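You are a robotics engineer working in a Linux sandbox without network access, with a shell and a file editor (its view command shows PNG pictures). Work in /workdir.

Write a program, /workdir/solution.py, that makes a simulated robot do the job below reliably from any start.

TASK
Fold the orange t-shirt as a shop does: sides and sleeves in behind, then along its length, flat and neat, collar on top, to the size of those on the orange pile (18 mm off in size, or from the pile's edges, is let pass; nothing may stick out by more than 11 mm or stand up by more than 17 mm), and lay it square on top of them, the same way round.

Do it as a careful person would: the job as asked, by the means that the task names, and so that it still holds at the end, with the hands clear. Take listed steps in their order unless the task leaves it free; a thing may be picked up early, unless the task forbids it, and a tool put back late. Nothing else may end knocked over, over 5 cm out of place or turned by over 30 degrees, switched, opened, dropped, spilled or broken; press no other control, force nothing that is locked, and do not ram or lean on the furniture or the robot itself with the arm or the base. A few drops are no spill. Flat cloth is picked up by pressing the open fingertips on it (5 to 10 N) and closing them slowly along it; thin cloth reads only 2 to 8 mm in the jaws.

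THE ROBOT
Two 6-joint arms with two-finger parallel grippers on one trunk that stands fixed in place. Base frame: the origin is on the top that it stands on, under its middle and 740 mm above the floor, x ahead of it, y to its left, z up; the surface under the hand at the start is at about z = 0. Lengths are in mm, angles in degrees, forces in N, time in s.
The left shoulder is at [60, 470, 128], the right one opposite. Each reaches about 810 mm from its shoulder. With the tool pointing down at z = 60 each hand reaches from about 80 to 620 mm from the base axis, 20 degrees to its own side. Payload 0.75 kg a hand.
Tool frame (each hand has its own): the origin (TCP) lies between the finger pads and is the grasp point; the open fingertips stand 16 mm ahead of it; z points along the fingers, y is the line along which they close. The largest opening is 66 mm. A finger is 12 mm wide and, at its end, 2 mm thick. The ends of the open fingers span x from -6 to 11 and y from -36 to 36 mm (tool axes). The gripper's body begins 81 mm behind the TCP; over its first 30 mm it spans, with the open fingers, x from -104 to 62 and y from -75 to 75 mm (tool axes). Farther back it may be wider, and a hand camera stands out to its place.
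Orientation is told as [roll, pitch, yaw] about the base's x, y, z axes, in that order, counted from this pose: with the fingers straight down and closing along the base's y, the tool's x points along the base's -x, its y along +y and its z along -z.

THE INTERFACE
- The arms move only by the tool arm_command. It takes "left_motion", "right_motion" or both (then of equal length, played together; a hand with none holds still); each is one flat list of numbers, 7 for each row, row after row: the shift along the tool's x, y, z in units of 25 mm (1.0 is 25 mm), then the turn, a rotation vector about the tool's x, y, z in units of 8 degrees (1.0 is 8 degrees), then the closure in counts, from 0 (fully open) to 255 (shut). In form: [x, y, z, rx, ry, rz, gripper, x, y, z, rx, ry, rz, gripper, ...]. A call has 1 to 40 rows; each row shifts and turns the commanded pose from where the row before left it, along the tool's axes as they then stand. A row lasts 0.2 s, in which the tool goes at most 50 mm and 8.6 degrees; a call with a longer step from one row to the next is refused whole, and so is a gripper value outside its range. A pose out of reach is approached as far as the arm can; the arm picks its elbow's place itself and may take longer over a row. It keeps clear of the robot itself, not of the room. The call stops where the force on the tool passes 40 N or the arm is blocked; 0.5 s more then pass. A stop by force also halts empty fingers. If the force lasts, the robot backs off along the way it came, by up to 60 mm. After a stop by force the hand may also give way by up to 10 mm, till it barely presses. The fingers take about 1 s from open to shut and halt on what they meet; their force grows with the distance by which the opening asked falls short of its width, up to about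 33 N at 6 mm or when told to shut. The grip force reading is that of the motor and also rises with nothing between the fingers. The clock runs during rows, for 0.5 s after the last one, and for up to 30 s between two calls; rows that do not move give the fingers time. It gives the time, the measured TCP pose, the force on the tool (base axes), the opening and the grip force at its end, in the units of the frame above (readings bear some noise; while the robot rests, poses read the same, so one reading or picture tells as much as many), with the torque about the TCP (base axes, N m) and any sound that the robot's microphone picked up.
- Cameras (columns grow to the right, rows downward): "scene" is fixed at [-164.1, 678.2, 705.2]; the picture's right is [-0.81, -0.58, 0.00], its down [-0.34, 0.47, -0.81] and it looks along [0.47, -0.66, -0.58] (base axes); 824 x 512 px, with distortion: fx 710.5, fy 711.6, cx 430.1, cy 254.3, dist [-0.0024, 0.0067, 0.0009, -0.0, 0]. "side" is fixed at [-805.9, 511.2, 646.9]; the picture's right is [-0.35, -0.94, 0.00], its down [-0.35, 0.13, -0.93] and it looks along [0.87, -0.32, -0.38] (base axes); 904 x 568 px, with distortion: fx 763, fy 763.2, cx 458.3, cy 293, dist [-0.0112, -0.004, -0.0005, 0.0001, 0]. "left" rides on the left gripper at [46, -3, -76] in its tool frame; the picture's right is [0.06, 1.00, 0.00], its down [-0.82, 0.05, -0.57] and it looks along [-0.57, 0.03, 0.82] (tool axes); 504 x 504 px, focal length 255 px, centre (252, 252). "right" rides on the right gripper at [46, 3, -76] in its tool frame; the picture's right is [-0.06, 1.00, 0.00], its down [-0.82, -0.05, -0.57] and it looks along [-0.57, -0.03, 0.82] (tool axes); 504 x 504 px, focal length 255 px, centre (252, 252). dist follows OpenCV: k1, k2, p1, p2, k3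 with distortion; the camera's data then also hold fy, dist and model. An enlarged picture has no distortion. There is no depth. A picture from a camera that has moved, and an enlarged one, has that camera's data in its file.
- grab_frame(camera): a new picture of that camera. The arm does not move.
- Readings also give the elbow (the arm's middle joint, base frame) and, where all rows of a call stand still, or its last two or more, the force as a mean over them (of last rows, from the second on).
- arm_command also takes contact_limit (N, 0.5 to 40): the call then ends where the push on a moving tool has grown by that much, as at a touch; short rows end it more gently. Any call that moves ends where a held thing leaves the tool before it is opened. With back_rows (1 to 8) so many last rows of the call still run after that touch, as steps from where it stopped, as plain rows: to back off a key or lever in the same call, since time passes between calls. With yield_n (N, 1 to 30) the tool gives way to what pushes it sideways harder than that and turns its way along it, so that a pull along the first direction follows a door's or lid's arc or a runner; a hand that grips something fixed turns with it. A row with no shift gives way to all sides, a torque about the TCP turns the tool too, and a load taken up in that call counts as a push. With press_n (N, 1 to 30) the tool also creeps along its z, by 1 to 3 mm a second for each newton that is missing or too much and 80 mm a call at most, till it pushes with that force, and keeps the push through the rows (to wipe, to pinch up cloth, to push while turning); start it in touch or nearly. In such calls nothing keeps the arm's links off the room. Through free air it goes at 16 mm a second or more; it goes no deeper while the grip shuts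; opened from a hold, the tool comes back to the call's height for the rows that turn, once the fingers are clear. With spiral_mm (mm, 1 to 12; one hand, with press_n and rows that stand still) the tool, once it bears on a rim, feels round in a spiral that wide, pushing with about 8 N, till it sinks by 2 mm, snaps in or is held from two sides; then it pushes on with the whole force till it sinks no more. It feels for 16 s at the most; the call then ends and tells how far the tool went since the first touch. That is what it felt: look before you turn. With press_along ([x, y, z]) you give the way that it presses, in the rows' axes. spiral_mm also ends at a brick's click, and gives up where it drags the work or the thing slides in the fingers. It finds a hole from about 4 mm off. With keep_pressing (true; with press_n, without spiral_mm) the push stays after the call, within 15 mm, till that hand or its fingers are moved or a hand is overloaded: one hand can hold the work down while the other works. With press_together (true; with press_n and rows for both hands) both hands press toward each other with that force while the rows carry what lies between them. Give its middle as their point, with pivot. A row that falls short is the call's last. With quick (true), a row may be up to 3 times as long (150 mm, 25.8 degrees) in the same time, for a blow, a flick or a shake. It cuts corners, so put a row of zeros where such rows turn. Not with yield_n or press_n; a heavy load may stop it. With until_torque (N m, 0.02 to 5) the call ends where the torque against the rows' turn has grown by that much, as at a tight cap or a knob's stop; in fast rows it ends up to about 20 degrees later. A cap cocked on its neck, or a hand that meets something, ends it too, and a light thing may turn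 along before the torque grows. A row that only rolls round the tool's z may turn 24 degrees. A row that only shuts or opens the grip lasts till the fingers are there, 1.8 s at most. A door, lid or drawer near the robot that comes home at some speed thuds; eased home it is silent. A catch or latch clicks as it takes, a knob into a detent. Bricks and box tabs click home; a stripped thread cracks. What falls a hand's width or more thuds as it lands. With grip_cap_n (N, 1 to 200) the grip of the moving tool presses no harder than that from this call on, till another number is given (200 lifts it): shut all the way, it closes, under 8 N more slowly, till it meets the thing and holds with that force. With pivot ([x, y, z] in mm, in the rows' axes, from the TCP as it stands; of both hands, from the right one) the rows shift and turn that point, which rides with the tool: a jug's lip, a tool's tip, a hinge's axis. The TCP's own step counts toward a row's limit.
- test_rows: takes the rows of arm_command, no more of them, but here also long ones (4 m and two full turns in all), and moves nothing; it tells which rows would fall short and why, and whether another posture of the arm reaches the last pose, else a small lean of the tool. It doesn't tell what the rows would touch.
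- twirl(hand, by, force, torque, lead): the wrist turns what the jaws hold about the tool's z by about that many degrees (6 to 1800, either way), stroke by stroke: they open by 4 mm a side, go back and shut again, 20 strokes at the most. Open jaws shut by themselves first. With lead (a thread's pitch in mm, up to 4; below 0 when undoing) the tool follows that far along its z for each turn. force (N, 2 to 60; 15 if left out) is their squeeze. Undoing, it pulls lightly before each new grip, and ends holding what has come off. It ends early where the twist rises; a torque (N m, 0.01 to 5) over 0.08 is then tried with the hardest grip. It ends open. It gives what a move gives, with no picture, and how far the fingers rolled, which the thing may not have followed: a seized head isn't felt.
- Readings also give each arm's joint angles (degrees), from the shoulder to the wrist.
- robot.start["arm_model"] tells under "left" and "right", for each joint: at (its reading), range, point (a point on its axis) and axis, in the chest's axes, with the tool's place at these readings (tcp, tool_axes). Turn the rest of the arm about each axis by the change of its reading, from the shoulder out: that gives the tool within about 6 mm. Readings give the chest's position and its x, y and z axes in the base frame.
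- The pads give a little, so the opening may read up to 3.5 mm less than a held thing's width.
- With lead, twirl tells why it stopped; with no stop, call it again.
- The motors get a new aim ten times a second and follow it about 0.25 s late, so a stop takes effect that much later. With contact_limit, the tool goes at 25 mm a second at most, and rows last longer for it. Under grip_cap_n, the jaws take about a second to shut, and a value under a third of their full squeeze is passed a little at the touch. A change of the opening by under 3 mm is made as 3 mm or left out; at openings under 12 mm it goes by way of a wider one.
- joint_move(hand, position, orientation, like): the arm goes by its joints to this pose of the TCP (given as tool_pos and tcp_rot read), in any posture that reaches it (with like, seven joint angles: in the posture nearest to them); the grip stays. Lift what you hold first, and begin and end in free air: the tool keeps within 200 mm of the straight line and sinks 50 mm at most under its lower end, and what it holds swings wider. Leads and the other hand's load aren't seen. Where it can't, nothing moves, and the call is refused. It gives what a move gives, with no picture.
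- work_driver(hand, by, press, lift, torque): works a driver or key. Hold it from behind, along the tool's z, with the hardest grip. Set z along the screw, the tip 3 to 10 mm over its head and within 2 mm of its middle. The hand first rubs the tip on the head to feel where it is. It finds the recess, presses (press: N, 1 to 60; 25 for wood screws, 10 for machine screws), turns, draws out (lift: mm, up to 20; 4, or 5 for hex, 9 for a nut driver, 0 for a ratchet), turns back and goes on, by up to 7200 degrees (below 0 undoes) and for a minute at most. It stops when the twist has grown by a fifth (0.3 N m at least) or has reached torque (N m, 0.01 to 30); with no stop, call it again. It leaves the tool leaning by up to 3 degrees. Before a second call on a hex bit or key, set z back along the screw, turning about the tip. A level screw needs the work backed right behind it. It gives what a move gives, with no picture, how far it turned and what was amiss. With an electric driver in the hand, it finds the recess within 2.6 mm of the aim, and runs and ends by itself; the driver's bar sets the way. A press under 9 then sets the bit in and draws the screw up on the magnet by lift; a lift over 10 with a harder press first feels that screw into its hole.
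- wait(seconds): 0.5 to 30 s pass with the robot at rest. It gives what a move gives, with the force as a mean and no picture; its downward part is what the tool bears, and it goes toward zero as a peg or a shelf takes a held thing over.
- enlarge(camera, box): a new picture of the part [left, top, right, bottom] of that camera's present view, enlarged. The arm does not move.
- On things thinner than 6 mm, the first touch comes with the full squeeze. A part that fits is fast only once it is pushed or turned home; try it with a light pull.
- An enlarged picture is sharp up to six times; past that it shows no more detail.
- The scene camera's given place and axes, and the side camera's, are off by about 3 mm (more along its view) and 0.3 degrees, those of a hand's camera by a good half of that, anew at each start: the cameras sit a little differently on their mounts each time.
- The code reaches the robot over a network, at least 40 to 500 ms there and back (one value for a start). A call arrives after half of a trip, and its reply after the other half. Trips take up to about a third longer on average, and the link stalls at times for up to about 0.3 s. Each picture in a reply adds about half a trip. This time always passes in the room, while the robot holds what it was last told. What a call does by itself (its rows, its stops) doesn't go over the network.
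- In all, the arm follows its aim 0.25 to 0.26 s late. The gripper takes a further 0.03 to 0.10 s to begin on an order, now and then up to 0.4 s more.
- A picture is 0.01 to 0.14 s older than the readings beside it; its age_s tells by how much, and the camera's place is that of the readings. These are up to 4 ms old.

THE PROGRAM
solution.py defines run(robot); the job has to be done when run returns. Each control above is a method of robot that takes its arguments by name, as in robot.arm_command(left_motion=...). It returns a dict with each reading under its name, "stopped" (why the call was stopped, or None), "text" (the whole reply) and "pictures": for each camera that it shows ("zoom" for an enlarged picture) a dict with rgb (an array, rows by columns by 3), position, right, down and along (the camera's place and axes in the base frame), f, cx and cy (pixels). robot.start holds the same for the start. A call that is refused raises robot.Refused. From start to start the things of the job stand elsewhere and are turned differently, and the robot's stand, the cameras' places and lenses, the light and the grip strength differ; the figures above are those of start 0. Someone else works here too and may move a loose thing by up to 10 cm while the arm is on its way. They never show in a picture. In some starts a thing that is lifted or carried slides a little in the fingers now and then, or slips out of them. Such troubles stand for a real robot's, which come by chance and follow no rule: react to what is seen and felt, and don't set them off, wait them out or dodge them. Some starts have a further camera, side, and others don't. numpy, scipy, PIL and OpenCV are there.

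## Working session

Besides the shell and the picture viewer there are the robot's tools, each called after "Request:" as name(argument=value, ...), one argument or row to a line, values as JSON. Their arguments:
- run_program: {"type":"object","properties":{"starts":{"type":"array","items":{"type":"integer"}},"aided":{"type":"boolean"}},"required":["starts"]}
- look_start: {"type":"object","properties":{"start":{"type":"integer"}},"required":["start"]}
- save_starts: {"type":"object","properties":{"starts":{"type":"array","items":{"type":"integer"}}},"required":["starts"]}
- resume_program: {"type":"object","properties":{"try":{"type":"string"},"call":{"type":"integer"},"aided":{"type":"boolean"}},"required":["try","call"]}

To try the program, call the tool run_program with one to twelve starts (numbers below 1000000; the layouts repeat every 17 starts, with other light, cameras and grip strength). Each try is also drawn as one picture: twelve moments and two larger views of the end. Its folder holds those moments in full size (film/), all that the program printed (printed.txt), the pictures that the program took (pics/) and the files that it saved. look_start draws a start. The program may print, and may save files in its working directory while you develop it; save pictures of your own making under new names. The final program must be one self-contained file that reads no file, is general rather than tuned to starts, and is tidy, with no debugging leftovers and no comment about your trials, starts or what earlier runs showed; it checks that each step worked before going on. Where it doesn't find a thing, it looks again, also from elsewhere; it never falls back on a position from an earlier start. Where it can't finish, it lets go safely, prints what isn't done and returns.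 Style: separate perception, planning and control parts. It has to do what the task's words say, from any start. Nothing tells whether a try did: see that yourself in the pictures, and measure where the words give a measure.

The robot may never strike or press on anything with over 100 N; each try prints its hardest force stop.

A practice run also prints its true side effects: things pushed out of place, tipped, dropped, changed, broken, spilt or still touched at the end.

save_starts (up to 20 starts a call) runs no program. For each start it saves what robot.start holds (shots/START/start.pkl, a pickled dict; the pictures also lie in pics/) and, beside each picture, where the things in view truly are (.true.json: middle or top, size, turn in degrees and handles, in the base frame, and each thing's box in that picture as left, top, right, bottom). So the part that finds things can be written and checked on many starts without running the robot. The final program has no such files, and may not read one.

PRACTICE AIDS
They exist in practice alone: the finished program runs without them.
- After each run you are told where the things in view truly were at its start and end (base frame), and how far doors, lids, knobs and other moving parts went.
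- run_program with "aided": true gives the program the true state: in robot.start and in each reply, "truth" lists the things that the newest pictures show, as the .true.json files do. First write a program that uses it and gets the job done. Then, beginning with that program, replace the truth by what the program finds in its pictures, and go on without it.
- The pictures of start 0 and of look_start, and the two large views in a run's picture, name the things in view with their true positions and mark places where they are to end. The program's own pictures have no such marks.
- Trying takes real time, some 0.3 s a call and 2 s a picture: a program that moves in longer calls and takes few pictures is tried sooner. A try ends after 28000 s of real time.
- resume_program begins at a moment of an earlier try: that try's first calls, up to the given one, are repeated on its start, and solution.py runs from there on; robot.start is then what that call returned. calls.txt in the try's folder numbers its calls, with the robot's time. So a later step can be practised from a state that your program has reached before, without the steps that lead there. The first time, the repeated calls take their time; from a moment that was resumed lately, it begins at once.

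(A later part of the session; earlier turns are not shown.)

```bash
cd /workdir && cat src/40_shirt.py src/30_map.py
```

```text
# =============================================================================
# Perception: the shirt's shape
# =============================================================================

# One half of the flat shirt, as (along, across) from its middle; `along` runs towards the collar.
HEM_CORNER, ARMPIT, CUFF = np.array([-242.0, 168.0]), np.array([34.0, 168.0]), np.array([24.0, 207.0])
SLEEVE_TIP, SHOULDER_END, NECK_POINT = np.array([116.0, 265.0]), np.array([194.0, 149.0]), np.array([242.0, 56.0])
HALF_PATTERN = np.array([HEM_CORNER, ARMPIT, CUFF, SLEEVE_TIP, SHOULDER_END, NECK_POINT, (231.0, 32.0), (227.0, 10.0)])
DISC_ALONG = 115.0
SHIRT_LENGTH = NECK_POINT[0] - HEM_CORNER[0]


def both_halves(half):
    """A closed, anticlockwise polygon from its left half, given from the hem up."""
    return np.vstack([half * [1, -1], half[::-1]])


def mirrored(point, side):
    return np.asarray(point) * [1, side]


class Outline:
    """Evenly spaced points round an anticlockwise polygon, with their outward normals."""
    STEP = 4.0

    def __init__(self, polygon):
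        ring = np.vstack([polygon, polygon[:1]])
        self.points = resample(ring, max(int(norm(np.diff(ring, axis=0)).sum() / self.STEP), 12))[:-1]
        self.normals = -left_of(unit(np.roll(self.points, -2, 0) - np.roll(self.points, 2, 0)))

    @classmethod
    def of(cls, top, mask=None):
        """The outline of the cloth in a top view; `real` tells where its edge was seen."""
        mask = top.mask if mask is None else mask
        contour = max(cv2.findContours(mask.astype(np.uint8), cv2.RETR_EXTERNAL, cv2.CHAIN_APPROX_NONE)[0], key=len)
        polygon = ndimage.gaussian_filter1d(top.grid.to_table(contour[:, 0]), 1.0, axis=0, mode="wrap")
        outline = cls(polygon if cv2.contourArea(polygon.astype(np.float32), True) > 0 else polygon[::-1])
        outline.points += outline.normals * top.grid.step / 2
        outline.real = top.grid.sample(top.seen, outline.points + 7 * outline.normals) > 0.5
        return outline

    def sharpness(self, reach=24.0):
        """By how many degrees the outline turns round each point, and the direction in which that corner points."""
        steps = int(reach / self.STEP)
        before = unit(self.points - np.roll(self.points, steps, 0))
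        after = unit(np.roll(self.points, -steps, 0) - self.points)
        return wrap(bearing(after) - bearing(before)), -left_of(unit(before + after))


PATTERN_POLYGON = both_halves(HALF_PATTERN)
PATTERN = Outline(PATTERN_POLYGON)
_along, _across = PATTERN.points.T
PARTS = {"whole": np.ones(len(_along), bool), "collar": (_along > SHOULDER_END[0]) & (np.abs(_across) < 130)}
for _side in (1, -1):
    PARTS["half", _side] = _side * _across > -NECK_POINT[1] - 5
    PARTS["shoulder", _side] = PARTS["half", _side] & (_along > CUFF[0] - 1)


class PatternMatcher:
    """Lays the pattern of the flat shirt, or a part of it, on an outline."""

    def __init__(self, top):
        self.outline = Outline.of(top)
        self.points, self.normals = self.outline.points[self.outline.real], self.outline.normals[self.outline.real]
        self.tree = cKDTree(np.hstack([self.points, 22.0 * self.normals]))

    def nearest(self, frame, part):
        """For the pattern's points: their places, the outline's like points, and how far off these are."""
        places, normals = frame.point(*PATTERN.points[part].T), PATTERN.normals[part] @ frame.axes()
        distance, index = self.tree.query(np.hstack([places, 22.0 * normals]))
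        return places, index, distance

    def support(self, frame, part, tolerance=9.0):
        """The share of a part of the pattern that the outline follows."""
        return np.mean(self.nearest(frame, PARTS[part])[2] < tolerance)

    def refine(self, frame, part):
        for scale in (14, 10, 8, 6, 5, 5):
            places, index, distance = self.nearest(frame, PARTS[part])
            weight = 1 / (1 + (distance / scale) ** 2)
            normals, lever = self.normals[index], left_of(places - frame.centre) / 200.0
            slopes = np.column_stack([normals, np.sum(normals * lever, 1)]) * weight[:, None]
            misses = np.sum((self.points[index] - places) * normals, 1) * weight
            step = np.linalg.solve(slopes.T @ slopes + 0.05 * np.eye(3), slopes.T @ misses)
            frame = shirt_frame(frame.centre + step[:2], bearing(frame.ahead) + np.degrees(step[2] / 200.0))
        return frame

    def guesses(self, part, count=10):
        """Places of the pattern that many pairs of like edges vote for."""
        model, facing = PATTERN.points[PARTS[part]][::2], bearing(PATTERN.normals[PARTS[part]][::2])
        middle = model.mean(0)
        grid = Grid(self.points.min(0) - 300, self.points.max(0) + 300, 8.0)
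        peaks = []
        for angle in np.arange(0.0, 360.0, 4.0):
            axes = shirt_frame(np.zeros(2), angle).axes()
            seen, known = np.nonzero(np.abs(wrap(bearing(self.normals)[:, None] - facing - angle)) < 14)
            column, row = np.round(grid.to_pixels(self.points[seen] - (model[known] - middle) @ axes)).astype(int).T
            keep = (np.minimum(row, column) >= 0) & (row < grid.shape[0]) & (column < grid.shape[1])
            votes = np.bincount(row[keep] * grid.shape[1] + column[keep], minlength=np.prod(grid.shape))
            votes = cv2.GaussianBlur(votes.reshape(grid.shape).astype(np.float32), (0, 0), 0.9)
            best = np.unravel_index(votes.argmax(), grid.shape)
            peaks.append((votes[best], shirt_frame(grid.to_table(best[::-1]) - middle @ axes, angle)))
        chosen = []
        for _, frame in sorted(peaks, key=lambda peak: -peak[0]):
            if all(frame.ahead @ other.ahead < 0.985 for other in chosen):
                chosen.append(frame)
        return chosen[:count]

    def fit(self, part):
        """The place of the shirt that suits a part of its pattern best."""
        frames = [self.refine(frame, part) for frame in self.guesses(part)]
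        return max(frames, key=lambda frame: self.support(frame, part) + 0.5 * self.support(frame, "whole"))

    def sleeve_tip(self, frame, side):
        """The end of a sleeve on the outline, whether it lies flat or crumpled; None if it is missing."""
        offsets = frame.local(self.points) * [1, side] - SLEEVE_TIP
        near = (norm(offsets) < 125.0) & (offsets[:, 0] > -75.0)
        if not near.any():
            return None
        return self.points[near][(offsets[near] @ [0.1, 1.0] - 0.2 * norm(offsets[near])).argmax()]


def shirt_frame(centre, angle):
    return Box(centre, heading(angle), SHIRT_LENGTH, 2 * HEM_CORNER[1])


def fingers_fit(top, wanted, closing, opening, reach=45.0):
    """The place nearest to the wanted one where both open fingertips come down on the cloth."""
    depth = ndimage.distance_transform_edt(top.mask) * top.grid.step - top.grid.step / 2
    offsets = np.mgrid[-reach:reach + 1:1.5, -reach:reach + 1:1.5].reshape(2, -1).T
    along = heading(closing)
    ends = np.array([way * opening / 2 * along + aside * left_of(along) for way in (1, -1) for aside in (-5.0, 5.0)])
    inside = top.grid.sample(depth, wanted + offsets[:, None] + ends).min(1)
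    return at_height(wanted + offsets[(norm(offsets) + 12.0 * np.maximum(2.5 - inside, 0)).argmin()], 0.0)


def find_collar(matcher):
    """The shirt's frame as its collar or a shoulder shows it, and whether the collar lies flat; None in a heap."""
    needs = {"collar": (8.0, 0.85), ("shoulder", 1): (10.0, 0.78), ("shoulder", -1): (10.0, 0.78)}
    best = 0.0, None, False
    for anchor in PARTS:
        frame = matcher.fit(anchor)
        own = {part: matcher.refine(frame, part) for part in needs}
        flat = [part for part, (tolerance, share) in needs.items() if matcher.support(own[part], part, tolerance) > share]
        if flat:
            frame = own[flat[0]]
            score = matcher.support(frame, "whole", 16.0) + 0.1 * len(flat)
            if score > best[0] and np.mean(depth_inside(frame.corners(110.0), matcher.points) > 0) > 0.97:
                best = score, frame, "collar" in flat
    return best[1:]


def find_hems(outline):
    """Frames for the straight edges between two corners that could be the hem, the likeliest first."""
    points, count = outline.points, len(outline.points)
    sharp = outline.sharpness(32.0)[0]
    corners = np.nonzero((sharp > 42.0) & (sharp == ndimage.maximum_filter1d(sharp, 13, mode="wrap")))[0]
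    found = []
    for first, last in itertools.permutations(corners, 2):
        width = norm(points[last] - points[first])
        if 190.0 < width < 356.0:
            ahead = left_of(unit(points[last] - points[first]))
            frame = Box((points[first] + points[last]) / 2 - HEM_CORNER[0] * ahead, ahead, SHIRT_LENGTH, width)
            between = (first + np.arange((last - first) % count)) % count
            edge = np.abs(frame.local(points[between])[:, 0] - HEM_CORNER[0])
            sides = np.array([points[(first - 28) % count] - points[first], points[(last + 28) % count] - points[last]])
            slant = np.abs(wrap(bearing(sides) - bearing(ahead))).max()
            misfit = edge.mean() + slant / 3 + abs(width - 2 * HEM_CORNER[1]) / 6
            depth = frame.local(points)[:, 0].max() - HEM_CORNER[0]
            if edge.max() < 28.0 and misfit < 46.0 and depth > 270.0 + 2.0 * misfit and outline.real[between].mean() > 0.7:
                found.append((misfit, frame))
    return [frame for _, frame in sorted(found, key=lambda option: option[0])]


def face_up(top, frame, presumed):
    """Whether the print shows where it would on a shirt that lies so with its front up; as presumed if none shows."""
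    value = top.rgb.max(-1)
    at_a_fold = top.grid.morph(top.mask, cv2.MORPH_CLOSE, 56) & (value > 1.05 * np.median(value[top.mask]))
    offset = frame.local(top.grid.points()) - [DISC_ALONG, 0.0]
    on_disc = norm(offset) < DISC_RADIUS + 25
    on_text = (np.abs(offset + [TEXT_BELOW_DISC, 0.0]) < np.array(TEXT_SIZE) / 2 + 14).all(-1)
    printed = ~top.orange & (top.grid.morph(top.mask, cv2.MORPH_ERODE, 5) | (at_a_fold & on_disc))
    whole, in_place, text = (np.sum(printed & part) * top.grid.step ** 2 for part in (True, on_disc | on_text, on_text))
    if whole < 200:
        return presumed
    return bool(text > 300 and in_place > 0.7 * whole and np.ptp(offset[printed & on_text][:, 1]) > 2 * DISC_RADIUS + 14)


def print_offset(top, frame):
    """How far the printed disc is from where it belongs in a frame, in the frame's axes; None if it isn't seen whole."""
    near = norm(top.grid.points() - frame.point(DISC_ALONG, 0.0)) < 130.0
    disc, score = find_disc(top.rgb * near[..., None], top.grid)
    return frame.local(disc) - [DISC_ALONG, 0.0] if score > 0.5 else None


BODY = both_halves(np.array([(-195.0, 138.0), (165.0, 138.0), (222.0, 62.0), (205.0, 30.0)]))


def find_flat(top, hem):
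    """The frame of a shirt whose whole body lies spread, face up, from this hem on; None if it doesn't."""
    offset = print_offset(top, hem)
    if offset is None or abs(offset[0]) > 25.0 or abs(offset[1]) > 45.0 or hem.width < 300.0:
        return None
    disc = hem.point(DISC_ALONG + offset[0], offset[1])
    ahead = unit(disc - hem.point(HEM_CORNER[0], 0.0))
    frame = shirt_frame(disc - DISC_ALONG * ahead, bearing(ahead))
    bare = top.grid.fill(frame.point(*BODY.T)) & top.seen & ~top.mask
    beyond = top.mask & ~top.grid.morph(top.grid.fill(frame.point(*PATTERN_POLYGON.T)), cv2.MORPH_DILATE, 36)
    trace("flat", offset, bare.sum() * 4, beyond.sum() * 4)
    return frame if (bare | beyond).sum() * top.grid.step ** 2 < 500 else None


class Sighting:
    """What a top view shows of the unfolded shirt: frames for its collar end and its hem, where these are found."""

    def __init__(self, top, presumed_up=False):
        self.top, self.matcher = top, PatternMatcher(top)
        self.collar, collar_flat = find_collar(self.matcher)
        hems = [hem for hem in find_hems(self.matcher.outline)
                if self.collar is None or (np.abs(hem.offset_from(self.collar)) < [90.0, 35.0]).all()]
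        self.hem = hems[0] if hems else None
        self.flat = self.hem and find_flat(top, self.hem)
        self.face_up = any(face_up(top, frame, presumed_up and not collar_flat) for frame in (self.flat, self.hem, self.collar) if frame)

# =============================================================================
# Perception: the cloth from above
# =============================================================================

TABLE_GRID = Grid((-250.0, -700.0), (850.0, 700.0), 2.0)
# The part of a hand camera's picture that the open fingers leave free.
CLEAR_OF_FINGERS = np.array([(2, 2), (501, 2), (501, 218), (337, 184), (324, 228), (398, 450), (398, 501),
                             (96, 501), (96, 450), (181, 222), (174, 189), (2, 228)], np.int32)
HAND_WINDOW = cv2.fillPoly(np.zeros((504, 504), np.uint8), [CLEAR_OF_FINGERS], 1)


class TopView:
    """Several views merged on a horizontal plane: where there is cloth, and what it looks like."""

    def __init__(self, views, grid=TABLE_GRID, z=3.0, pile=None):
        self.grid, self.pile = grid, pile
        points = at_height(grid.points(), z)
        self.rgb = np.zeros(grid.shape + (3,), np.uint8)
        self.detail, cloth, bare = np.zeros((3,) + grid.shape, np.float32)
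        self.seen = np.zeros(grid.shape, bool)
        for view in views:
            orange, usable = is_orange(view.rgb), usable_pixels(view, pile)
            pixels = view.project(points).astype(np.float32)
            layers = np.dstack([orange & usable, ~orange & ~is_dark(view.rgb) & usable, usable]).astype(np.float32)
            is_cloth, is_bare, is_seen = np.moveaxis(cv2.remap(layers, pixels, None, cv2.INTER_LINEAR), -1, 0)
            sight = view.position - points
            detail = view.focal[0] * sight[..., 2] ** 2 / norm(sight) ** 3 * (is_seen > 0.5)
            detail *= np.where(is_cloth + is_bare > 0.5, 1.0, 0.3)
            cloth += is_cloth * detail ** 2
            bare += is_bare * detail ** 2
            better = detail > self.detail
            self.rgb[better] = cv2.remap(view.rgb, pixels, None, cv2.INTER_LINEAR)[better]
            self.detail[better] = detail[better]
        self.seen = self.detail > 0
        self.orange = cloth > 1.5 * bare
        self.cloth = ndimage.binary_fill_holes(grid.morph(self.orange, cv2.MORPH_CLOSE, 3))
        self.mask = largest_patch(self.cloth)

    def shows_cloth(self, area=8000.0):
        return self.mask.sum() * self.grid.step ** 2 > area

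    def places(self):
        return self.grid.points()[self.mask][::150]

    def unseen_rim(self):
        """The places next to the cloth that no view shows, but for those that the pile hides."""
        places = self.grid.points()[self.grid.morph(self.mask, cv2.MORPH_DILATE, 8) & ~self.seen & ~self.mask]
        return places[(depth_inside(self.pile.corners(45.0), places) < 0) & (norm(places) > 70.0)]


def usable_pixels(view, pile):
    """The pixels of a view that neither the fingers nor the pile fill."""
    usable = HAND_WINDOW.copy() if view.name in HANDS and view.whole else np.ones(view.rgb.shape[:2], np.uint8)
    if pile is not None:
        solid = np.concatenate([at_height(pile.corners(14), z) for z in (0.0, 44.0)])
        if ((solid - view.position) @ view.axes[:, 2] > 20).all():
            cv2.fillConvexPoly(usable, cv2.convexHull(view.project(solid).astype(np.int32)), 0)
    return usable > 0


def largest_patch(mask):
    labels, count = ndimage.label(mask)
    return labels == 1 + np.bincount(labels.ravel())[1:].argmax() if count else mask


def find_table(views):
    """The table top as a convex, anticlockwise polygon: what has the colour of the ground before the robot."""
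    grid = Grid((-350.0, -850.0), (1000.0, 850.0), 6.0)
    x, y = np.moveaxis(grid.points(), -1, 0)
    before_robot = (x > 80) & (x < 450) & (np.abs(y) < 350)
    votes, seen = np.zeros(grid.shape), np.zeros(grid.shape)
    for view in views:
        rgb = view.top_down(cv2.GaussianBlur(view.rgb, (0, 0), 1.2), grid, 0.0)
        free = HAND_WINDOW & ~cv2.dilate(is_orange(view.rgb).astype(np.uint8), np.ones((7, 7), np.uint8))
        free = view.top_down(free * 255, grid, 0.0) > 250
        sample = free & before_robot & ~is_dark(rgb)
        if sample.sum() > 500:
            shade = np.log(rgb + 4.0).mean(-1)
            tint = np.log(rgb + 4.0) - shade[..., None]
            votes += free & (norm(tint - np.median(tint[sample], 0)) < 0.045) & (np.abs(shade - np.median(shade[sample])) < 0.55)
            seen += free
    top = largest_patch(grid.morph(votes > 0.55 * seen, cv2.MORPH_OPEN, 20))
    hull = cv2.convexHull(grid.points()[top].astype(np.float32))
    return cv2.approxPolyDP(hull, 10.0, True)[:, 0].astype(float)
```

```bash
cd /workdir && cat src/50_armplan.py; sed -n 1,195p src/10_geometry.py
```

```text
# =============================================================================
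# Planning: arm motions
# =============================================================================

# Spheres (x, y, z, radius) that cover a hand, in its tool frame.
HAND_SPHERES = np.array([(0, 0, -50, 32), (0, 50, -98, 30), (0, -50, -98, 30), (-74, 0, -112, 33),
                         (32, 0, -100, 30), (0, 0, -145, 45), (0, 0, -200, 45)], float)
ARM_RADII = np.r_[HAND_SPHERES[:, 3], [60.0] * 4]
# Spheres that cover the camera post between the arms and the arms' feet.
STAND_SPHERES = np.array([(0, 0, 10, 52), (0, 0, 70, 45)] + [(-0.2 * (z - 70), 0, z, 30) for z in range(120, 760, 40)]
                         + [(60, side * 470, z, radius) for side in (1, -1) for z, radius in ((-30, 115), (80, 75), (160, 55))],
                         float)
AWKWARD, IMPOSSIBLE = 200.0, 1e4             # the costs of a path near the arms' limits, and of one beyond them
TILT_STEP = 7.5
TILTS = TILT_STEP * np.stack(np.mgrid[-18:19, -18:19], -1)


def hand_spheres(tcp, axes):
    return tcp[..., None, :] + HAND_SPHERES[:, :3] @ np.swapaxes(axes, -1, -2)


def sphere_gap(centres, radii, other_centres, other_radii):
    gaps = norm(centres[..., :, None, :] - other_centres[..., None, :, :]) - radii[:, None] - other_radii
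    return gaps.min((-1, -2))


def clearance(tcp, axes, pile=None):
    """The gap between a hand's body and the table, the robot's stand or the pile."""
    centres, radii = hand_spheres(tcp, axes), HAND_SPHERES[:, 3]
    gap = np.minimum(sphere_gap(centres, radii, STAND_SPHERES[:, :3], STAND_SPHERES[:, 3]), (centres[..., 2] - radii)[..., 1:].min(-1))
    if pile is not None:
        beside, above = np.maximum(-depth_inside(pile.corners(), centres), 0.0), np.maximum(centres[..., 2] - PILE_HEIGHT, 0.0)
        gap = np.minimum(gap, (np.hypot(beside, above) - radii).min(-1) + 4.0)
    return gap


def arm_spheres(hand, tcp, axes):
    """The middles of the spheres that cover a hand and its forearm."""
    elbow, wrist = arm_points(hand, inverse(hand, tcp, axes))[:2]
    forearm = wrist[..., None, :] + np.array([[0.2], [0.45], [0.7], [0.95]]) * (elbow - wrist)[..., None, :]
    return np.concatenate([hand_spheres(tcp, axes), forearm], -2)


def arms_gap(first, second):
    return sphere_gap(first, ARM_RADII, second, ARM_RADII)


def leaned(tilt, spin):
    """Tool axes: turned by `spin` about the vertical, then the fingers swung towards the `tilt` vector."""
    tilt = np.asarray(tilt, float)
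    swing = from_rotvec(at_height(-left_of(tilt), 0.0).reshape(-1, 3)).reshape(tilt.shape[:-1] + (3, 3))
    return swing @ turn(2, spin) @ TOOL_DOWN


def tilt_and_spin(axes):
    pointing = axes[:, 2]
    tilt = unit(pointing[:2]) * np.degrees(np.arccos(np.clip(-pointing[2], -1, 1)))
    return tilt, bearing(-(TOOL_DOWN @ leaned(tilt, 0.0).T @ axes)[:2, 0])


@dataclass
class Path:
    """Tool poses, close enough together to be joined by straight steps."""
    tcp: np.ndarray
    axes: np.ndarray

    def __add__(self, other):
        return Path(np.concatenate([self.tcp, other.tcp]), np.concatenate([self.axes, other.axes]))

    def at(self, index):
        """The poses at fractional indices."""
        low = np.clip(np.floor(index).astype(int), 0, len(self.tcp) - 2)
        part = (index - low)[:, None]
        twist = to_rotvec(np.swapaxes(self.axes[low], 1, 2) @ self.axes[low + 1])
        return Path(self.tcp[low] * (1 - part) + self.tcp[low + 1] * part, self.axes[low] @ from_rotvec(twist * part))

    def stretched(self, count):
        return self.at(np.linspace(0, len(self.tcp) - 1, count))

    def effort(self, speed, turning):
        """The rows that each step takes at these limits."""
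        twist = to_rotvec(np.swapaxes(self.axes[:-1], 1, 2) @ self.axes[1:])
        return np.maximum(norm(np.diff(self.tcp, axis=0)) / speed, norm(twist) / turning)


def straight_path(*poses):
    return Path(np.array([pose[0] for pose in poses]), np.array([pose[1] for pose in poses]))


def wrist_reach(joints):
    """How far the wrist is out from the shoulder's upright axis."""
    return (UPPER_ARM * np.sin(np.radians(joints[..., 1] + ARM_KINK))
            + FOREARM * np.sin(np.radians(joints[..., 1] + joints[..., 2])))


def free_path(hand, start, goal, floor=70.0):
    """A move through the air by the joints, raised where it would dip or graze the stand."""
    share = np.linspace(0.0, 1.0, 31)[:, None]
    first, last = inverse(hand, *start), inverse(hand, *goal)
    lowest = min(floor, start[0][2], goal[0][2]) - 2.0
    wanted = min(15.0, clearance(*start) - 1, clearance(*goal) - 1)
    best = None
    for draw_in in (0.0, 10.0, 20.0, 30.0, 45.0):
        joints = first + (last - first) * share + np.sin(np.pi * share) * [0, -draw_in, 0.4 * draw_in, 0, 0, 0]
        path = Path(*forward(hand, joints))
        slack = min(path.tcp[:, 2].min() - lowest, clearance(path.tcp, path.axes).min() - wanted,
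                    wrist_reach(joints).min() - 60.0)
        if best is None or slack > best[0]:
            best = slack, path
        if slack >= 0:
            break
    return best[1]


def carry_path(hand, tips, spins, first_tilt, pile, wish=np.zeros(2), partner=None):
    """Tool poses that put the fingertips along `tips`, leaning no more than reach and room demand.

    Returns the path and its cost, which is above IMPOSSIBLE where some pose can't be had.
    """
    count = len(tips)
    spins = np.broadcast_to(spins, (count,))
    axes = leaned(TILTS, 0.0) @ (TOOL_DOWN @ turn(2, spins) @ TOOL_DOWN)[:, None, None]
    tcp = tips[:, None, None] - TIP * axes[..., 2]
    slack = joint_slack(inverse(hand, tcp, axes))
    wish = np.broadcast_to(wish, (count, 2))
    cost = (norm(TILTS - wish[:, None, None]) / 45.0) ** 2 + 0.02 * np.maximum(10 - slack, 0) ** 2 + IMPOSSIBLE * (slack < 0)
    able = slack >= 0
    gap = np.zeros(slack.shape)
    gap[able] = clearance(tcp[able], axes[able], pile)
    if partner is not None:
        others = arm_spheres(OTHER[hand], partner.tcp, partner.axes)[np.nonzero(able)[0]]
        gap[able] = np.minimum(gap[able], arms_gap(arm_spheres(hand, tcp[able], axes[able]), others) - 2)
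    cost += 0.02 * np.maximum(18 - gap, 0) ** 2 + IMPOSSIBLE * (gap < 0)
    cost[0] = 100.0 * norm(TILTS - first_tilt) ** 2
    cost[0] -= cost[0].min()
    near = np.mgrid[-2:3, -2:3]
    penalty = 0.12 * (near ** 2).sum(0) ** 1.5
    for k in range(1, count):
        cost[k] += ndimage.grey_erosion(cost[k - 1], structure=-penalty, mode="constant", cval=1e9)
    cell = np.array(np.unravel_index(cost[-1].argmin(), TILTS.shape[:2]))
    total, chosen = cost[-1].min(), [TILTS[tuple(cell)]]
    for k in range(count - 2, -1, -1):
        around = np.pad(cost[k], 2, constant_values=1e9)[cell[0]:cell[0] + 5, cell[1]:cell[1] + 5] + penalty
        cell = cell + np.unravel_index(around.argmin(), (5, 5)) - 2
        chosen.append(TILTS[tuple(cell)])
    tilts = ndimage.gaussian_filter1d(np.array(chosen[::-1]), 1.0, axis=0, mode="nearest")
    tilts[0] = first_tilt
    axes = leaned(tilts, spins)
    return Path(tips - TIP * axes[..., 2], axes), total


def pinch_cost(hand, point, spin, lean, pile=None):
    """The cost of pinching so. Both fingertips must touch, so the hand can only lean across the line of closing."""
    axes = leaned(heading(spin) * lean[..., None], spin)
    tcp = point - TIP * axes[..., 2]
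    joints = inverse(hand, tcp, axes)
    slack = np.minimum(joint_slack(joints), joint_slack(inverse(hand, tcp + 50 * UP, axes)))
    gap = np.zeros(slack.shape)
    gap[slack > 0] = clearance(tcp[slack > 0], np.broadcast_to(axes, tcp.shape + (3,))[slack > 0], pile)
    cost = ((lean / 25.0) ** 2 + (joints[..., 5] / 120.0) ** 2
            + 0.02 * np.maximum(10 - slack, 0) ** 2 + 0.01 * np.maximum(18 - gap, 0) ** 2)
    return np.where(gap < 4, np.inf, cost)


@dataclass
class Pinch:
    """A place to pinch, and the bearing along which the fingers should close, give or take `leeway`."""
    point: np.ndarray
    closing: float
    leeway: float = 60.0

    def options(self, hand, pile, most=40):
        """Ways to set both fingertips down there, as arrays of costs, tilts and spins: one set for each way round the hand."""
        off, lean = (part.ravel() for part in np.meshgrid(
            np.linspace(-self.leeway, self.leeway, 2 * int(np.ceil(self.leeway / 7.5)) + 1), np.arange(-60.0, 61.0, TILT_STEP / 2)))
        if self.point[2] < PILE_HEIGHT and depth_inside(pile.corners(), self.point) > -28.0:
            return []
        sets = []
        for flip in (0.0, 180.0):
            spin = wrap(self.closing - 90.0 + off + flip)
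            cost = pinch_cost(hand, self.point, spin, lean, pile) + (off / min(self.leeway, 30.0)) ** 2
            best = np.argsort(cost)[:min(np.isfinite(cost).sum(), most)]
            if len(best):
                sets.append((cost[best], heading(spin[best]) * lean[best, None], spin[best]))
        return sorted(sets, key=lambda option: option[0][0])

    def cost(self, hand, pile):
        return min([costs[0] for costs, _, _ in self.options(hand, pile)], default=np.inf)


def pinch_pairs(pinches, pile):
    """Postures in which both hands make their pinches clear of each other, as (cost, tilt and spin by hand), the best first."""
    pairs = []
    for sets in itertools.product(*(pinches[hand].options(hand, pile, 80) for hand in HANDS)):
        spheres = []
        for hand, (_, tilts, spins) in zip(HANDS, sets):
            axes = leaned(tilts, spins)
            spheres.append(arm_spheres(hand, pinches[hand].point - TIP * axes[..., 2], axes))
        gap = arms_gap(spheres[0][:, None], spheres[1])
        cost = sets[0][0][:, None] + sets[1][0] + 0.02 * np.maximum(26.0 - gap, 0) ** 2 + IMPOSSIBLE * (gap < 7.0)
        best = np.unravel_index(cost.argmin(), cost.shape)
        pairs.append((cost.min(), {hand: (tilts[k], spins[k]) for hand, (_, tilts, spins), k in zip(HANDS, sets, best)}))
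    return sorted(pairs, key=lambda option: option[0])


def plan_carry(routes, postures, turns, pile):
    """Paths for one or both hands along their fingertip routes, and the cost of them.

    `postures` gives each hand's first tilt and spin; `turns` is how far the cloth has turned at each point.
    Hands that are close together point their fingers at each other, which keeps their bodies apart.
    """
    best = None, np.inf
    for order in itertools.permutations(routes):
        paths, total, partner = {}, 0.0, None
        for hand in order:
            (tilt, spin), found = postures[hand], (None, np.inf)
            across = (routes.get(OTHER[hand], routes[hand]) - routes[hand])[:, :2]
            inward = unit(across) * np.maximum(210.0 - norm(across), 0)[:, None] / 4.5
            for share in (1.0, 0.5, 0.0):
                twist = (1 - share) * np.abs(turns).max()
                if share == 1.0 or (twist > 0 and found[1] > AWKWARD):
                    path, effort = carry_path(hand, routes[hand], spin + share * turns, tilt, pile, inward, partner)
                    found = min(found, (path, twist + effort), key=lambda option: option[1])
            partner = paths[hand] = found[0]
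            total += found[1]
        if total < best[1]:
            best = paths, total
        if best[1] < AWKWARD / 2:
            break
    return best


def plan_pinch_and_carry(pinches, routes, turns, pile):
    """The same from two pinches that are still to be made."""
    best = None, np.inf
    for cost, postures in pinch_pairs(pinches, pile):
        if cost < min(best[1], AWKWARD) and best[1] > AWKWARD / 5:
            paths, effort = plan_carry(routes, postures, turns, pile)
            best = min(best, (paths, cost + effort), key=lambda option: option[1])
    return best


class Lookouts:
    """A stock of arm postures from which a hand's camera looks down on the table."""

    def __init__(self, calibration):
        self.stock = {}
        random = np.random.default_rng(0)
        for hand in HANDS:
            joints = random.uniform([-72, -28, 26, -60, 25, -160], [72, 55, 140, 60, 118, 160], (120000, 6))
            _, wrist, tcp, axes = arm_points(hand, joints)
            keep = ((tcp[:, 0] > 120) & (tcp[:, 0] < 520) & (tcp[:, 2] > 170) & (axes[:, 2, 2] < -0.4)
                    & (SIDE[hand] * tcp[:, 1] > 120) & (SIDE[hand] * tcp[:, 1] < 460) & (SIDE[hand] * wrist[:, 1] > 120)
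                    & (wrist_reach(joints) > 140))
            joints, tcp, axes = joints[keep][:7000], tcp[keep][:7000], axes[keep][:7000]
            keep = clearance(tcp, axes) > 40
            self.stock[hand] = (joints[keep],) + calibration.camera_on_tool(hand, tcp[keep], axes[keep])

    def quality(self, hand, points):
        """How well each posture sees each point: 0 is not at all, 1 is from straight above."""
        _, position, axes = self.stock[hand]
        sight = points - position[:, None]
        local = sight @ axes
        pixels = np.clip(local[..., :2] / np.maximum(local[..., 2:], 1.0) * 255.0 + 252.0, 0, 503).astype(int)
        window = cv2.erode(HAND_WINDOW, np.ones((13, 13), np.uint8))
        distance = norm(sight)
        return window[pixels[..., 1], pixels[..., 0]] * (0.5 - 0.5 * sight[..., 2] / distance) * (1 - distance / 5000)

    def choose(self, hand, points, seen, now, avoid=()):
        """The posture that adds most to what is `seen` of the points, and what is seen with it."""
        joints, quality = self.stock[hand][0], self.quality(hand, points)
        gain = np.maximum(quality, seen).mean(1) + 0.15 * quality.mean(1) - 1.5e-4 * np.abs(joints - now).max(1)
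        for other in avoid:
            gain -= 0.3 * np.exp(-(norm((joints - other) * [1.5, 1.5, 1, 1.5, 1, 0.5]) / 50.0) ** 2)
        best = gain.argmax()
        return joints[best], np.maximum(quality[best], seen)


# =============================================================================
# Geometry
# =============================================================================

SHOULDER = {"left": np.array([60.0, 470.0, 128.0]), "right": np.array([60.0, -470.0, 128.0])}
UPPER_ARM, FOREARM, HAND_LENGTH, ARM_KINK = 305.9, 300.0, 200.0, 11.31
JOINT_LOW = np.array([-74.0, -98.0, 24.0, -165.0, 8.0, -168.0])
JOINT_HIGH = np.array([74.0, 66.0, 154.0, 165.0, 120.0, 168.0])
TIP = 16.0                                   # the fingertips stand this far ahead of the TCP
FULL_OPENING = 66.0
TOOL_DOWN = np.diag([-1.0, 1.0, -1.0])


def norm(v):
    return np.linalg.norm(v, axis=-1)


def dot(a, b):
    return np.sum(a * b, -1)


def unit(v):
    v = np.asarray(v, float)
    return v / np.maximum(norm(v), 1e-9)[..., None]


def heading(degrees):
    angle = np.radians(degrees)
    return np.stack([np.cos(angle), np.sin(angle)], -1)


def bearing(v):
    v = np.asarray(v, float)
    return np.degrees(np.arctan2(v[..., 1], v[..., 0]))


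def wrap(degrees):
    return (degrees + 180.0) % 360.0 - 180.0


def left_of(v):
    return np.stack([-v[..., 1], v[..., 0]], -1)


def at_height(xy, z):
    xy = np.asarray(xy, float)
    return np.concatenate([xy[..., :2], np.broadcast_to(z, xy.shape[:-1])[..., None]], -1)


def turn(axis, degrees):
    """Rotation matrices about the x (0), y (1) or z (2) axis."""
    angle = np.radians(np.asarray(degrees, float))
    i, j = (axis + 1) % 3, (axis + 2) % 3
    matrix = np.zeros(angle.shape + (3, 3))
    matrix[..., axis, axis] = 1.0
    matrix[..., i, i] = matrix[..., j, j] = np.cos(angle)
    matrix[..., j, i] = np.sin(angle)
    matrix[..., i, j] = -np.sin(angle)
    return matrix


def from_rotvec(degrees):
    return Rotation.from_rotvec(np.radians(degrees)).as_matrix()


def to_rotvec(matrix):
    return np.degrees(Rotation.from_matrix(matrix).as_rotvec())


def tool_axes(pointing, closing):
    """Tool axes (as columns) with the fingers along `pointing`, closing along `closing`."""
    z = unit(pointing)
    y = unit(closing - z * np.sum(z * closing, -1, keepdims=True))
    z = np.broadcast_to(z, y.shape)
    return np.stack([np.cross(y, z), y, z], -1)


def arm_points(hand, joints):
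    """Elbow, wrist, TCP and tool axes for these joint angles."""
    q = np.moveaxis(np.asarray(joints, float), -1, 0)
    base = turn(2, q[0])
    elbow = SHOULDER[hand] + UPPER_ARM * (base @ turn(1, q[1] + ARM_KINK))[..., 2]
    forearm = base @ turn(1, q[1] + q[2])
    wrist = elbow + FOREARM * forearm[..., 2]
    axes = forearm @ turn(2, q[3]) @ turn(1, q[4]) @ turn(2, q[5])
    return elbow, wrist, wrist + HAND_LENGTH * axes[..., 2], axes


def forward(hand, joints):
    return arm_points(hand, joints)[2:]


def inverse(hand, tcp, axes):
    """Joint angles for a tool pose, elbow up; out of reach the elbow comes out straight."""
    wrist = tcp - HAND_LENGTH * axes[..., 2] - SHOULDER[hand]
    reach = np.clip(norm(wrist), 20.0, UPPER_ARM + FOREARM)
    slope = np.degrees(np.arctan2(norm(wrist[..., :2]), wrist[..., 2]))

    def corner(near, far):
        cosine = (near ** 2 + reach ** 2 - far ** 2) / (2 * near * reach)
        return np.degrees(np.arccos(np.clip(cosine, -1, 1)))

    upper, lower = slope - corner(UPPER_ARM, FOREARM), slope + corner(FOREARM, UPPER_ARM)
    swing = bearing(wrist)
    m = np.swapaxes(turn(2, swing) @ turn(1, lower), -1, -2) @ axes
    return np.stack([swing, upper - ARM_KINK, lower - upper + ARM_KINK,
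                     np.degrees(np.arctan2(m[..., 1, 2], m[..., 0, 2])),
                     np.degrees(np.arccos(np.clip(m[..., 2, 2], -1, 1))),
                     np.degrees(np.arctan2(m[..., 2, 1], -m[..., 2, 0]))], -1)


def nearest_joints(hand, tcp, axes):
    """Joint angles that come as near to a tool pose as the arm can."""
    wrist = tcp - HAND_LENGTH * axes[..., 2] - SHOULDER[hand]
    excess = np.maximum(norm(wrist) - (UPPER_ARM + FOREARM - 5.0), 0.0)
    return np.clip(inverse(hand, tcp - unit(wrist) * excess[..., None], axes), JOINT_LOW - 0.5, JOINT_HIGH + 0.5)


def joint_slack(joints):
    """How far the tightest joint is from its end; negative where the pose can't be had."""
    return np.minimum(joints - JOINT_LOW, JOINT_HIGH - joints).min(-1)


def ease(share):
    share = np.clip(share, 0.0, 1.0)
    return share * share * (3 - 2 * share)


def depth_inside(polygon, points):
    """Signed distance of points from the sides of a convex, anticlockwise polygon."""
    inward = left_of(unit(np.roll(polygon, -1, 0) - polygon))
    return (np.asarray(points)[..., :2] @ inward.T - np.sum(polygon * inward, -1)).min(-1)


def resample(line, count):
    """Evenly spaced points along a polyline."""
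    line = np.asarray(line, float)
    run = np.r_[0.0, np.cumsum(norm(np.diff(line, axis=0)))]
    stops = np.linspace(0.0, run[-1], count)
    return np.column_stack([np.interp(stops, run, column) for column in line.T])


def spots_around(points, margin, z=0.0, step=45.0):
    """A raster of spots that covers these places and a margin round them."""
    points = np.asarray(points, float).reshape(-1, np.shape(points)[-1])[:, :2]
    low, high = points.min(0) - margin, points.max(0) + margin
    spots = np.mgrid[low[0]:high[0] + step:step, low[1]:high[1] + step:step].reshape(2, -1).T
    return at_height(spots[cKDTree(points).query(spots)[0] <= margin], z)


@dataclass
class Box:
    """A rectangle on the table; `ahead` is the unit vector along its length."""
    centre: np.ndarray
    ahead: np.ndarray
    length: float
    width: float

    def point(self, along, across):
        along, across = np.asarray(along, float), np.asarray(across, float)
        return self.centre + along[..., None] * self.ahead + across[..., None] * left_of(self.ahead)

    def axes(self):
        return np.array([self.ahead, left_of(self.ahead)])

    def local(self, points):
        return (np.asarray(points)[..., :2] - self.centre) @ self.axes().T

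    def corners(self, margin=0.0):
        return self.point(np.array([1, -1, -1, 1]) * (self.length / 2 + margin),
                          np.array([1, 1, -1, -1]) * (self.width / 2 + margin))

    def covering(self, step=50.0):
        """A raster of places on the rectangle."""
        along, across = (np.linspace(-size / 2, size / 2, int(size / step) + 2) for size in (self.length, self.width))
        return self.point(*np.meshgrid(along, across)).reshape(-1, 2)

    def gap(self, other):
        """The room between two rectangles, or between arrays of them; negative where they overlap."""
        gaps = []
        for axis in (self.ahead, left_of(self.ahead), other.ahead, left_of(other.ahead)):
            spans = (np.abs(dot(box.ahead, axis)) * box.length + np.abs(dot(left_of(box.ahead), axis)) * box.width
                     for box in (self, other))
            gaps.append(np.abs(dot(other.centre - self.centre, axis)) - sum(spans) / 2)
        return np.max(gaps, 0)

    def offset_from(self, other):
        """The distance between two rectangles' middles, and the angle from the other to this one."""
        return norm(self.centre - other.centre), wrap(bearing(self.ahead) - bearing(other.ahead))

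    def moved_like(self, before, after):
        """This rectangle after the move that took another one from `before` to `after`."""
        return replace(self, centre=after.point(*before.local(self.centre)), ahead=before.axes() @ self.ahead @ after.axes())
```

```bash
cd /workdir && cat src/20_camera.py | sed -n 1,210p; ls dev dev/sim; cat dev/build.sh dev/env.py
```

```text
# =============================================================================
# Perception: cameras
# =============================================================================

class Grid:
    """A top-down raster of the table: rows run along -x and columns along -y."""

    def __init__(self, low, high, step):
        self.step = float(step)
        self.corner = np.array(high, float)
        self.shape = tuple(np.ceil((self.corner - low) / step).astype(int) + 1)

    def to_table(self, pixels):
        return self.corner - np.asarray(pixels, float)[..., ::-1] * self.step

    def to_pixels(self, points):
        return ((self.corner - np.asarray(points)[..., :2]) / self.step)[..., ::-1]

    def points(self):
        rows, columns = np.indices(self.shape)
        return self.to_table(np.stack([columns, rows], -1))

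    def fill(self, polygon):
        mask = np.zeros(self.shape, np.uint8)
        cv2.fillPoly(mask, [np.round(self.to_pixels(polygon) * 16).astype(np.int32)], 1, shift=4)
        return mask > 0

    def sample(self, image, points):
        column, row = np.moveaxis(self.to_pixels(points), -1, 0)
        return ndimage.map_coordinates(image.astype(np.float32), [row, column], order=1, mode="nearest")

    def disc(self, radius):
        size = 2 * int(round(radius / self.step)) + 1
        return cv2.getStructuringElement(cv2.MORPH_ELLIPSE, (size, size))

    def morph(self, mask, operation, radius):
        return cv2.morphologyEx(mask.astype(np.uint8), operation, self.disc(radius)) > 0


def is_orange(rgb):
    red, green, blue = np.moveaxis(cv2.GaussianBlur(rgb, (0, 0), 0.6).astype(np.float32), -1, 0)
    return (red > 1.42 * green) & (red > 2.0 * blue) & (red - blue > 24)


def is_dark(rgb):
    return (cv2.GaussianBlur(rgb, (0, 0), 0.8).max(-1) < 62) & ~is_orange(rgb)


class Calibration:
    """Corrections for the arms' joint readings and for each camera's mount."""
    JOINT_SPREAD = np.array([1.0, 0.6, 0.6, 2.5, 2.0, 2.5])
    HAND_MOUNT_SPREAD = np.array([1.5, 1.5, 1.5, 0.15, 0.15, 0.15])
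    FIXED_MOUNT_SPREAD = np.array([3.0, 3.0, 3.0, 0.3, 0.3, 0.3])

    def __init__(self, start):
        self.cameras = list(HANDS) + [name for name in start["pictures"] if name not in HANDS]
        self.spread = np.array([self.JOINT_SPREAD] * 2 + [self.HAND_MOUNT_SPREAD] * 2
                               + [self.FIXED_MOUNT_SPREAD] * (len(self.cameras) - 2))
        self.values = np.zeros_like(self.spread)
        self.mounts = {}
        for hand in HANDS:
            tcp, axes = read_pose(start, hand)
            position, camera = told_pose(start["pictures"][hand])
            self.mounts[hand] = axes.T @ (position - tcp), axes.T @ camera

    def joint_offsets(self, hand):
        return self.values[HANDS.index(hand)]

    def camera_on_tool(self, hand, tcp, axes):
        shift, mount = self.mounts[hand]
        return tcp + axes @ shift, axes @ mount

    def camera_pose(self, name, position, axes):
        """The true place and axes of a camera, from those that it tells."""
        if name in HANDS:
            shift, mount = self.mounts[name]
            tool = axes @ mount.T
            joints = inverse(name, position - tool @ shift, tool)
            position, axes = self.camera_on_tool(name, *forward(name, joints + self.joint_offsets(name)))
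        error = self.values[2 + self.cameras.index(name)]
        return position + axes @ error[:3], axes @ from_rotvec(error[3:])


def read_pose(reading, hand):
    rotation = Rotation.from_euler("xyz", reading[hand + "_tcp_rot"], degrees=True).as_matrix()
    return np.array(reading[hand + "_tool_pos"], float), rotation @ TOOL_DOWN


def told_pose(picture):
    axes = np.column_stack([picture["right"], picture["down"], picture["along"]])
    return np.array(picture["position"], float), Rotation.from_matrix(axes).as_matrix()


class View:
    """One picture, with the camera that took it."""

    def __init__(self, name, picture, calibration):
        self.name = name
        self.rgb = np.ascontiguousarray(picture["rgb"], np.uint8)
        self.focal = np.array([picture["f"], picture.get("fy", picture["f"])], float)
        self.middle = np.array([picture["cx"], picture["cy"]], float) - 0.5
        self.whole = self.rgb.shape[:2] == (504, 504) and self.focal[0] < 300
        self.told = told_pose(picture)
        if "dist" in picture:
            matrix = np.array([[self.focal[0], 0, self.middle[0]], [0, self.focal[1], self.middle[1]], [0, 0, 1]])
            self.rgb = cv2.undistort(self.rgb, matrix, np.array(picture["dist"], float))
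        self.recalibrate(calibration)

    def recalibrate(self, calibration):
        self.position, self.axes = calibration.camera_pose(self.name, *self.told)

    def project(self, points):
        local = (points - self.position) @ self.axes
        pixels = local[..., :2] / np.maximum(local[..., 2:], 1e-3) * self.focal + self.middle
        return np.clip(pixels, -1e4, 1e4)

    def shows(self, point):
        column, row = np.round(self.project(point)).astype(int)
        inside = 0 <= row < self.rgb.shape[0] and 0 <= column < self.rgb.shape[1]
        return inside and (self.name not in HANDS or HAND_WINDOW[row, column] > 0)

    def rays(self, pixels):
        flat = (np.asarray(pixels, float) - self.middle) / self.focal
        return unit(at_height(flat, 1.0) @ self.axes.T)

    def on_plane(self, pixels, z):
        rays = self.rays(pixels)
        return (self.position + rays * ((z - self.position[2]) / np.minimum(rays[..., 2:], -1e-3)))[..., :2]

    def top_down(self, image, grid, z, outside=0):
        """An image of this view as it falls on the plane at height z."""
        pixels = self.project(at_height(grid.points(), z)).astype(np.float32)
        return cv2.remap(image, pixels, None, cv2.INTER_LINEAR, borderValue=outside)


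def cloth_features(view, height=35.0):
    """SIFT features on the cloth in a top-down copy of the view: places, descriptors, camera rays."""
    spots = np.argwhere(is_orange(view.rgb))[::7, ::-1]
    places = view.on_plane(spots, height)
    places = places[norm(places - [250.0, 0.0]) < 750]
    if len(places) < 100:
        return None
    grid = Grid(places.min(0) - 30, places.max(0) + 30, 1.2)
    image = view.top_down(view.rgb, grid, height)
    mask = cv2.dilate(cv2.morphologyEx(is_orange(image).astype(np.uint8), cv2.MORPH_CLOSE,
                                       np.ones((51, 51), np.uint8)), grid.disc(3))
    mask[grid.morph(grid.morph(is_dark(image), cv2.MORPH_OPEN, 14), cv2.MORPH_DILATE, 12)] = 0
    grey = image[..., 0] // 2 + image[..., 1] // 2
    sift = cv2.SIFT_create(contrastThreshold=0.008, edgeThreshold=8)
    points = list({point.pt: point for point in sift.detect(grey, mask) if point.size >= 2.6}.values())
    if len(points) < 10:
        return None
    for point in points:
        point.angle = 0.0
    points, descriptors = sift.compute(grey, points)
    places = grid.to_table([point.pt for point in points])
    descriptors = np.sqrt(descriptors / np.maximum(descriptors.sum(1, keepdims=True), 1e-6))
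    return places, descriptors, unit(at_height(places, height) - view.position) @ view.axes


def match_features(first, second, most=40):
    """Index pairs of features that look alike and lie near each other."""
    likeness = first[1] @ second[1].T
    likeness[norm(first[0][:, None] - second[0]) > 110] = 0.0
    best = likeness.argmax(1)
    runner_up, winner = np.sqrt(np.maximum(2 - 2 * np.sort(likeness, 1)[:, -2:].T, 1e-9))
    good = (likeness.argmax(0)[best] == np.arange(len(best))) & (winner < 0.75 * runner_up) & (winner < 0.5)
    chosen = np.nonzero(good)[0]
    chosen = chosen[np.argsort((winner / runner_up)[chosen])[:most]]
    return (chosen, best[chosen]) if len(chosen) >= 6 else None


def calibrate(calibration, views):
    """Fit the corrections so that all views agree on the cloth; returns the share of matches that do."""
    features = [cloth_features(view) for view in views]
    index, rays = [], []
    for i, j in itertools.combinations([k for k, found in enumerate(features) if found], 2):
        pair = match_features(features[i], features[j])
        if pair:
            index += [(i, j)] * len(pair[0])
            rays.append(np.stack([features[i][2][pair[0]], features[j][2][pair[1]]], 1))
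    if len(index) < 60:
        return 0.0
    index, rays = np.array(index), np.concatenate(rays)

    def mismatch(values):
        calibration.values = values.reshape(-1, 6)
        poses = [calibration.camera_pose(view.name, *view.told) for view in views]
        origin, axes = (np.array(part)[index] for part in zip(*poses))
        ray = np.einsum("nkij,nkj->nki", axes, rays)
        slope = ray[..., :2] / ray[..., 2:]
        hit = origin[..., :2] + slope * (35.0 - origin[..., 2:])
        gap, parallax = hit[:, 0] - hit[:, 1], slope[:, 0] - slope[:, 1]
        rise = -np.sum(gap * parallax, 1) / (np.sum(parallax ** 2, 1) + 50.0 ** -2)
        return np.column_stack([gap + parallax * rise[:, None], rise / 50.0])

    values, spread = calibration.values.ravel().copy(), calibration.spread.ravel()
    for scale in (40, 25, 15, 8, 5, 3, 2, 2, 2):
        error = mismatch(values)
        weight = np.repeat(0.35 / (1 + (norm(error) / scale) ** 2), 3)
        slopes = np.column_stack([(mismatch(values + step) - error).ravel() / 0.01
                                  for step in 0.01 * np.eye(len(values))]) * weight[:, None]
        values = values - np.linalg.solve(slopes.T @ slopes + np.diag(spread ** -2.0),
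                                          slopes.T @ (error.ravel() * weight) + values / spread ** 2)
    agreement = np.mean(norm(mismatch(values)) < 3.0)
    for view in views:
        view.recalibrate(calibration)
    return agreement

dev:
ba.py
base.py
build.sh
common.py
dry5.py
dry6.py
e1.py
e2.py
e3.py
e4.py
e5.py
e6.py
e7.py
e8.py
ed.py
env.py
fake.py
fit1.py
ideal.py
kin.py
lib0.py
mock.py
old
ortho.py
packets.py
pinches.py
rec.py
recog.py
s5.py
seq.py
sheet.py
sim
state.py
states.py
surv.py
t_common.py
tails.py
tb.sh
tops.py
tr.py
tv.py
variants.py
worlds.pkl
zoom.py

dev/sim:
cloth.py
jit.py
job.py
kernels.py
lab.py
replay.py
robot.py
stack.py
t1.py
t2.py
t3.py
t4.py
t5.py
t6.py
#!/bin/bash
cd /workdir; cat src/*.py "$@" > solution.py; python3 -c "
import ast;ast.parse(open('solution.py').read())"; date
import glob,pickle,sys,time,os,json
for _f in sorted(glob.glob('/workdir/src/*.py')): exec(compile(open(_f).read(),_f,'exec'))
def trace(*a): pass
np.set_printoptions(precision=1,suppress=True,linewidth=200)
def show(ims,cols,path='/tmp/a.png',size=None):
    if size: ims=[cv2.resize(i,size,interpolation=cv2.INTER_AREA) for i in ims]
    H=max(i.shape[0] for i in ims); W=max(i.shape[1] for i in ims)
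    ims=[np.pad(i if i.ndim==3 else np.dstack([i]*3),((0,H-i.shape[0]+2),(0,W-i.shape[1]+2),(0,0))) for i in ims]; ims+=[ims[0]*0]*(-len(ims)%cols)
    cv2.imwrite(path,np.vstack([np.hstack(ims[i:i+cols]) for i in range(0,len(ims),cols)])[...,::-1])
def label(im,t,pos=(4,14)):
    im=np.ascontiguousarray(im); cv2.putText(im,str(t),pos,0,0.45,(0,0,0),3); cv2.putText(im,str(t),pos,0,0.45,(255,255,0),1); return im
def loadlog(run):
    d=glob.glob(f'/workdir/runs/{run}')[0]
    L,X=pickle.load(open(d+'/log.pkl','rb'))
    for n,k,o in L:
        if n!='note':
            for p in o['pictures'].values(): p['rgb']=cv2.imdecode(np.frombuffer(p['rgb'],'u1'),1)
    return L,X
```

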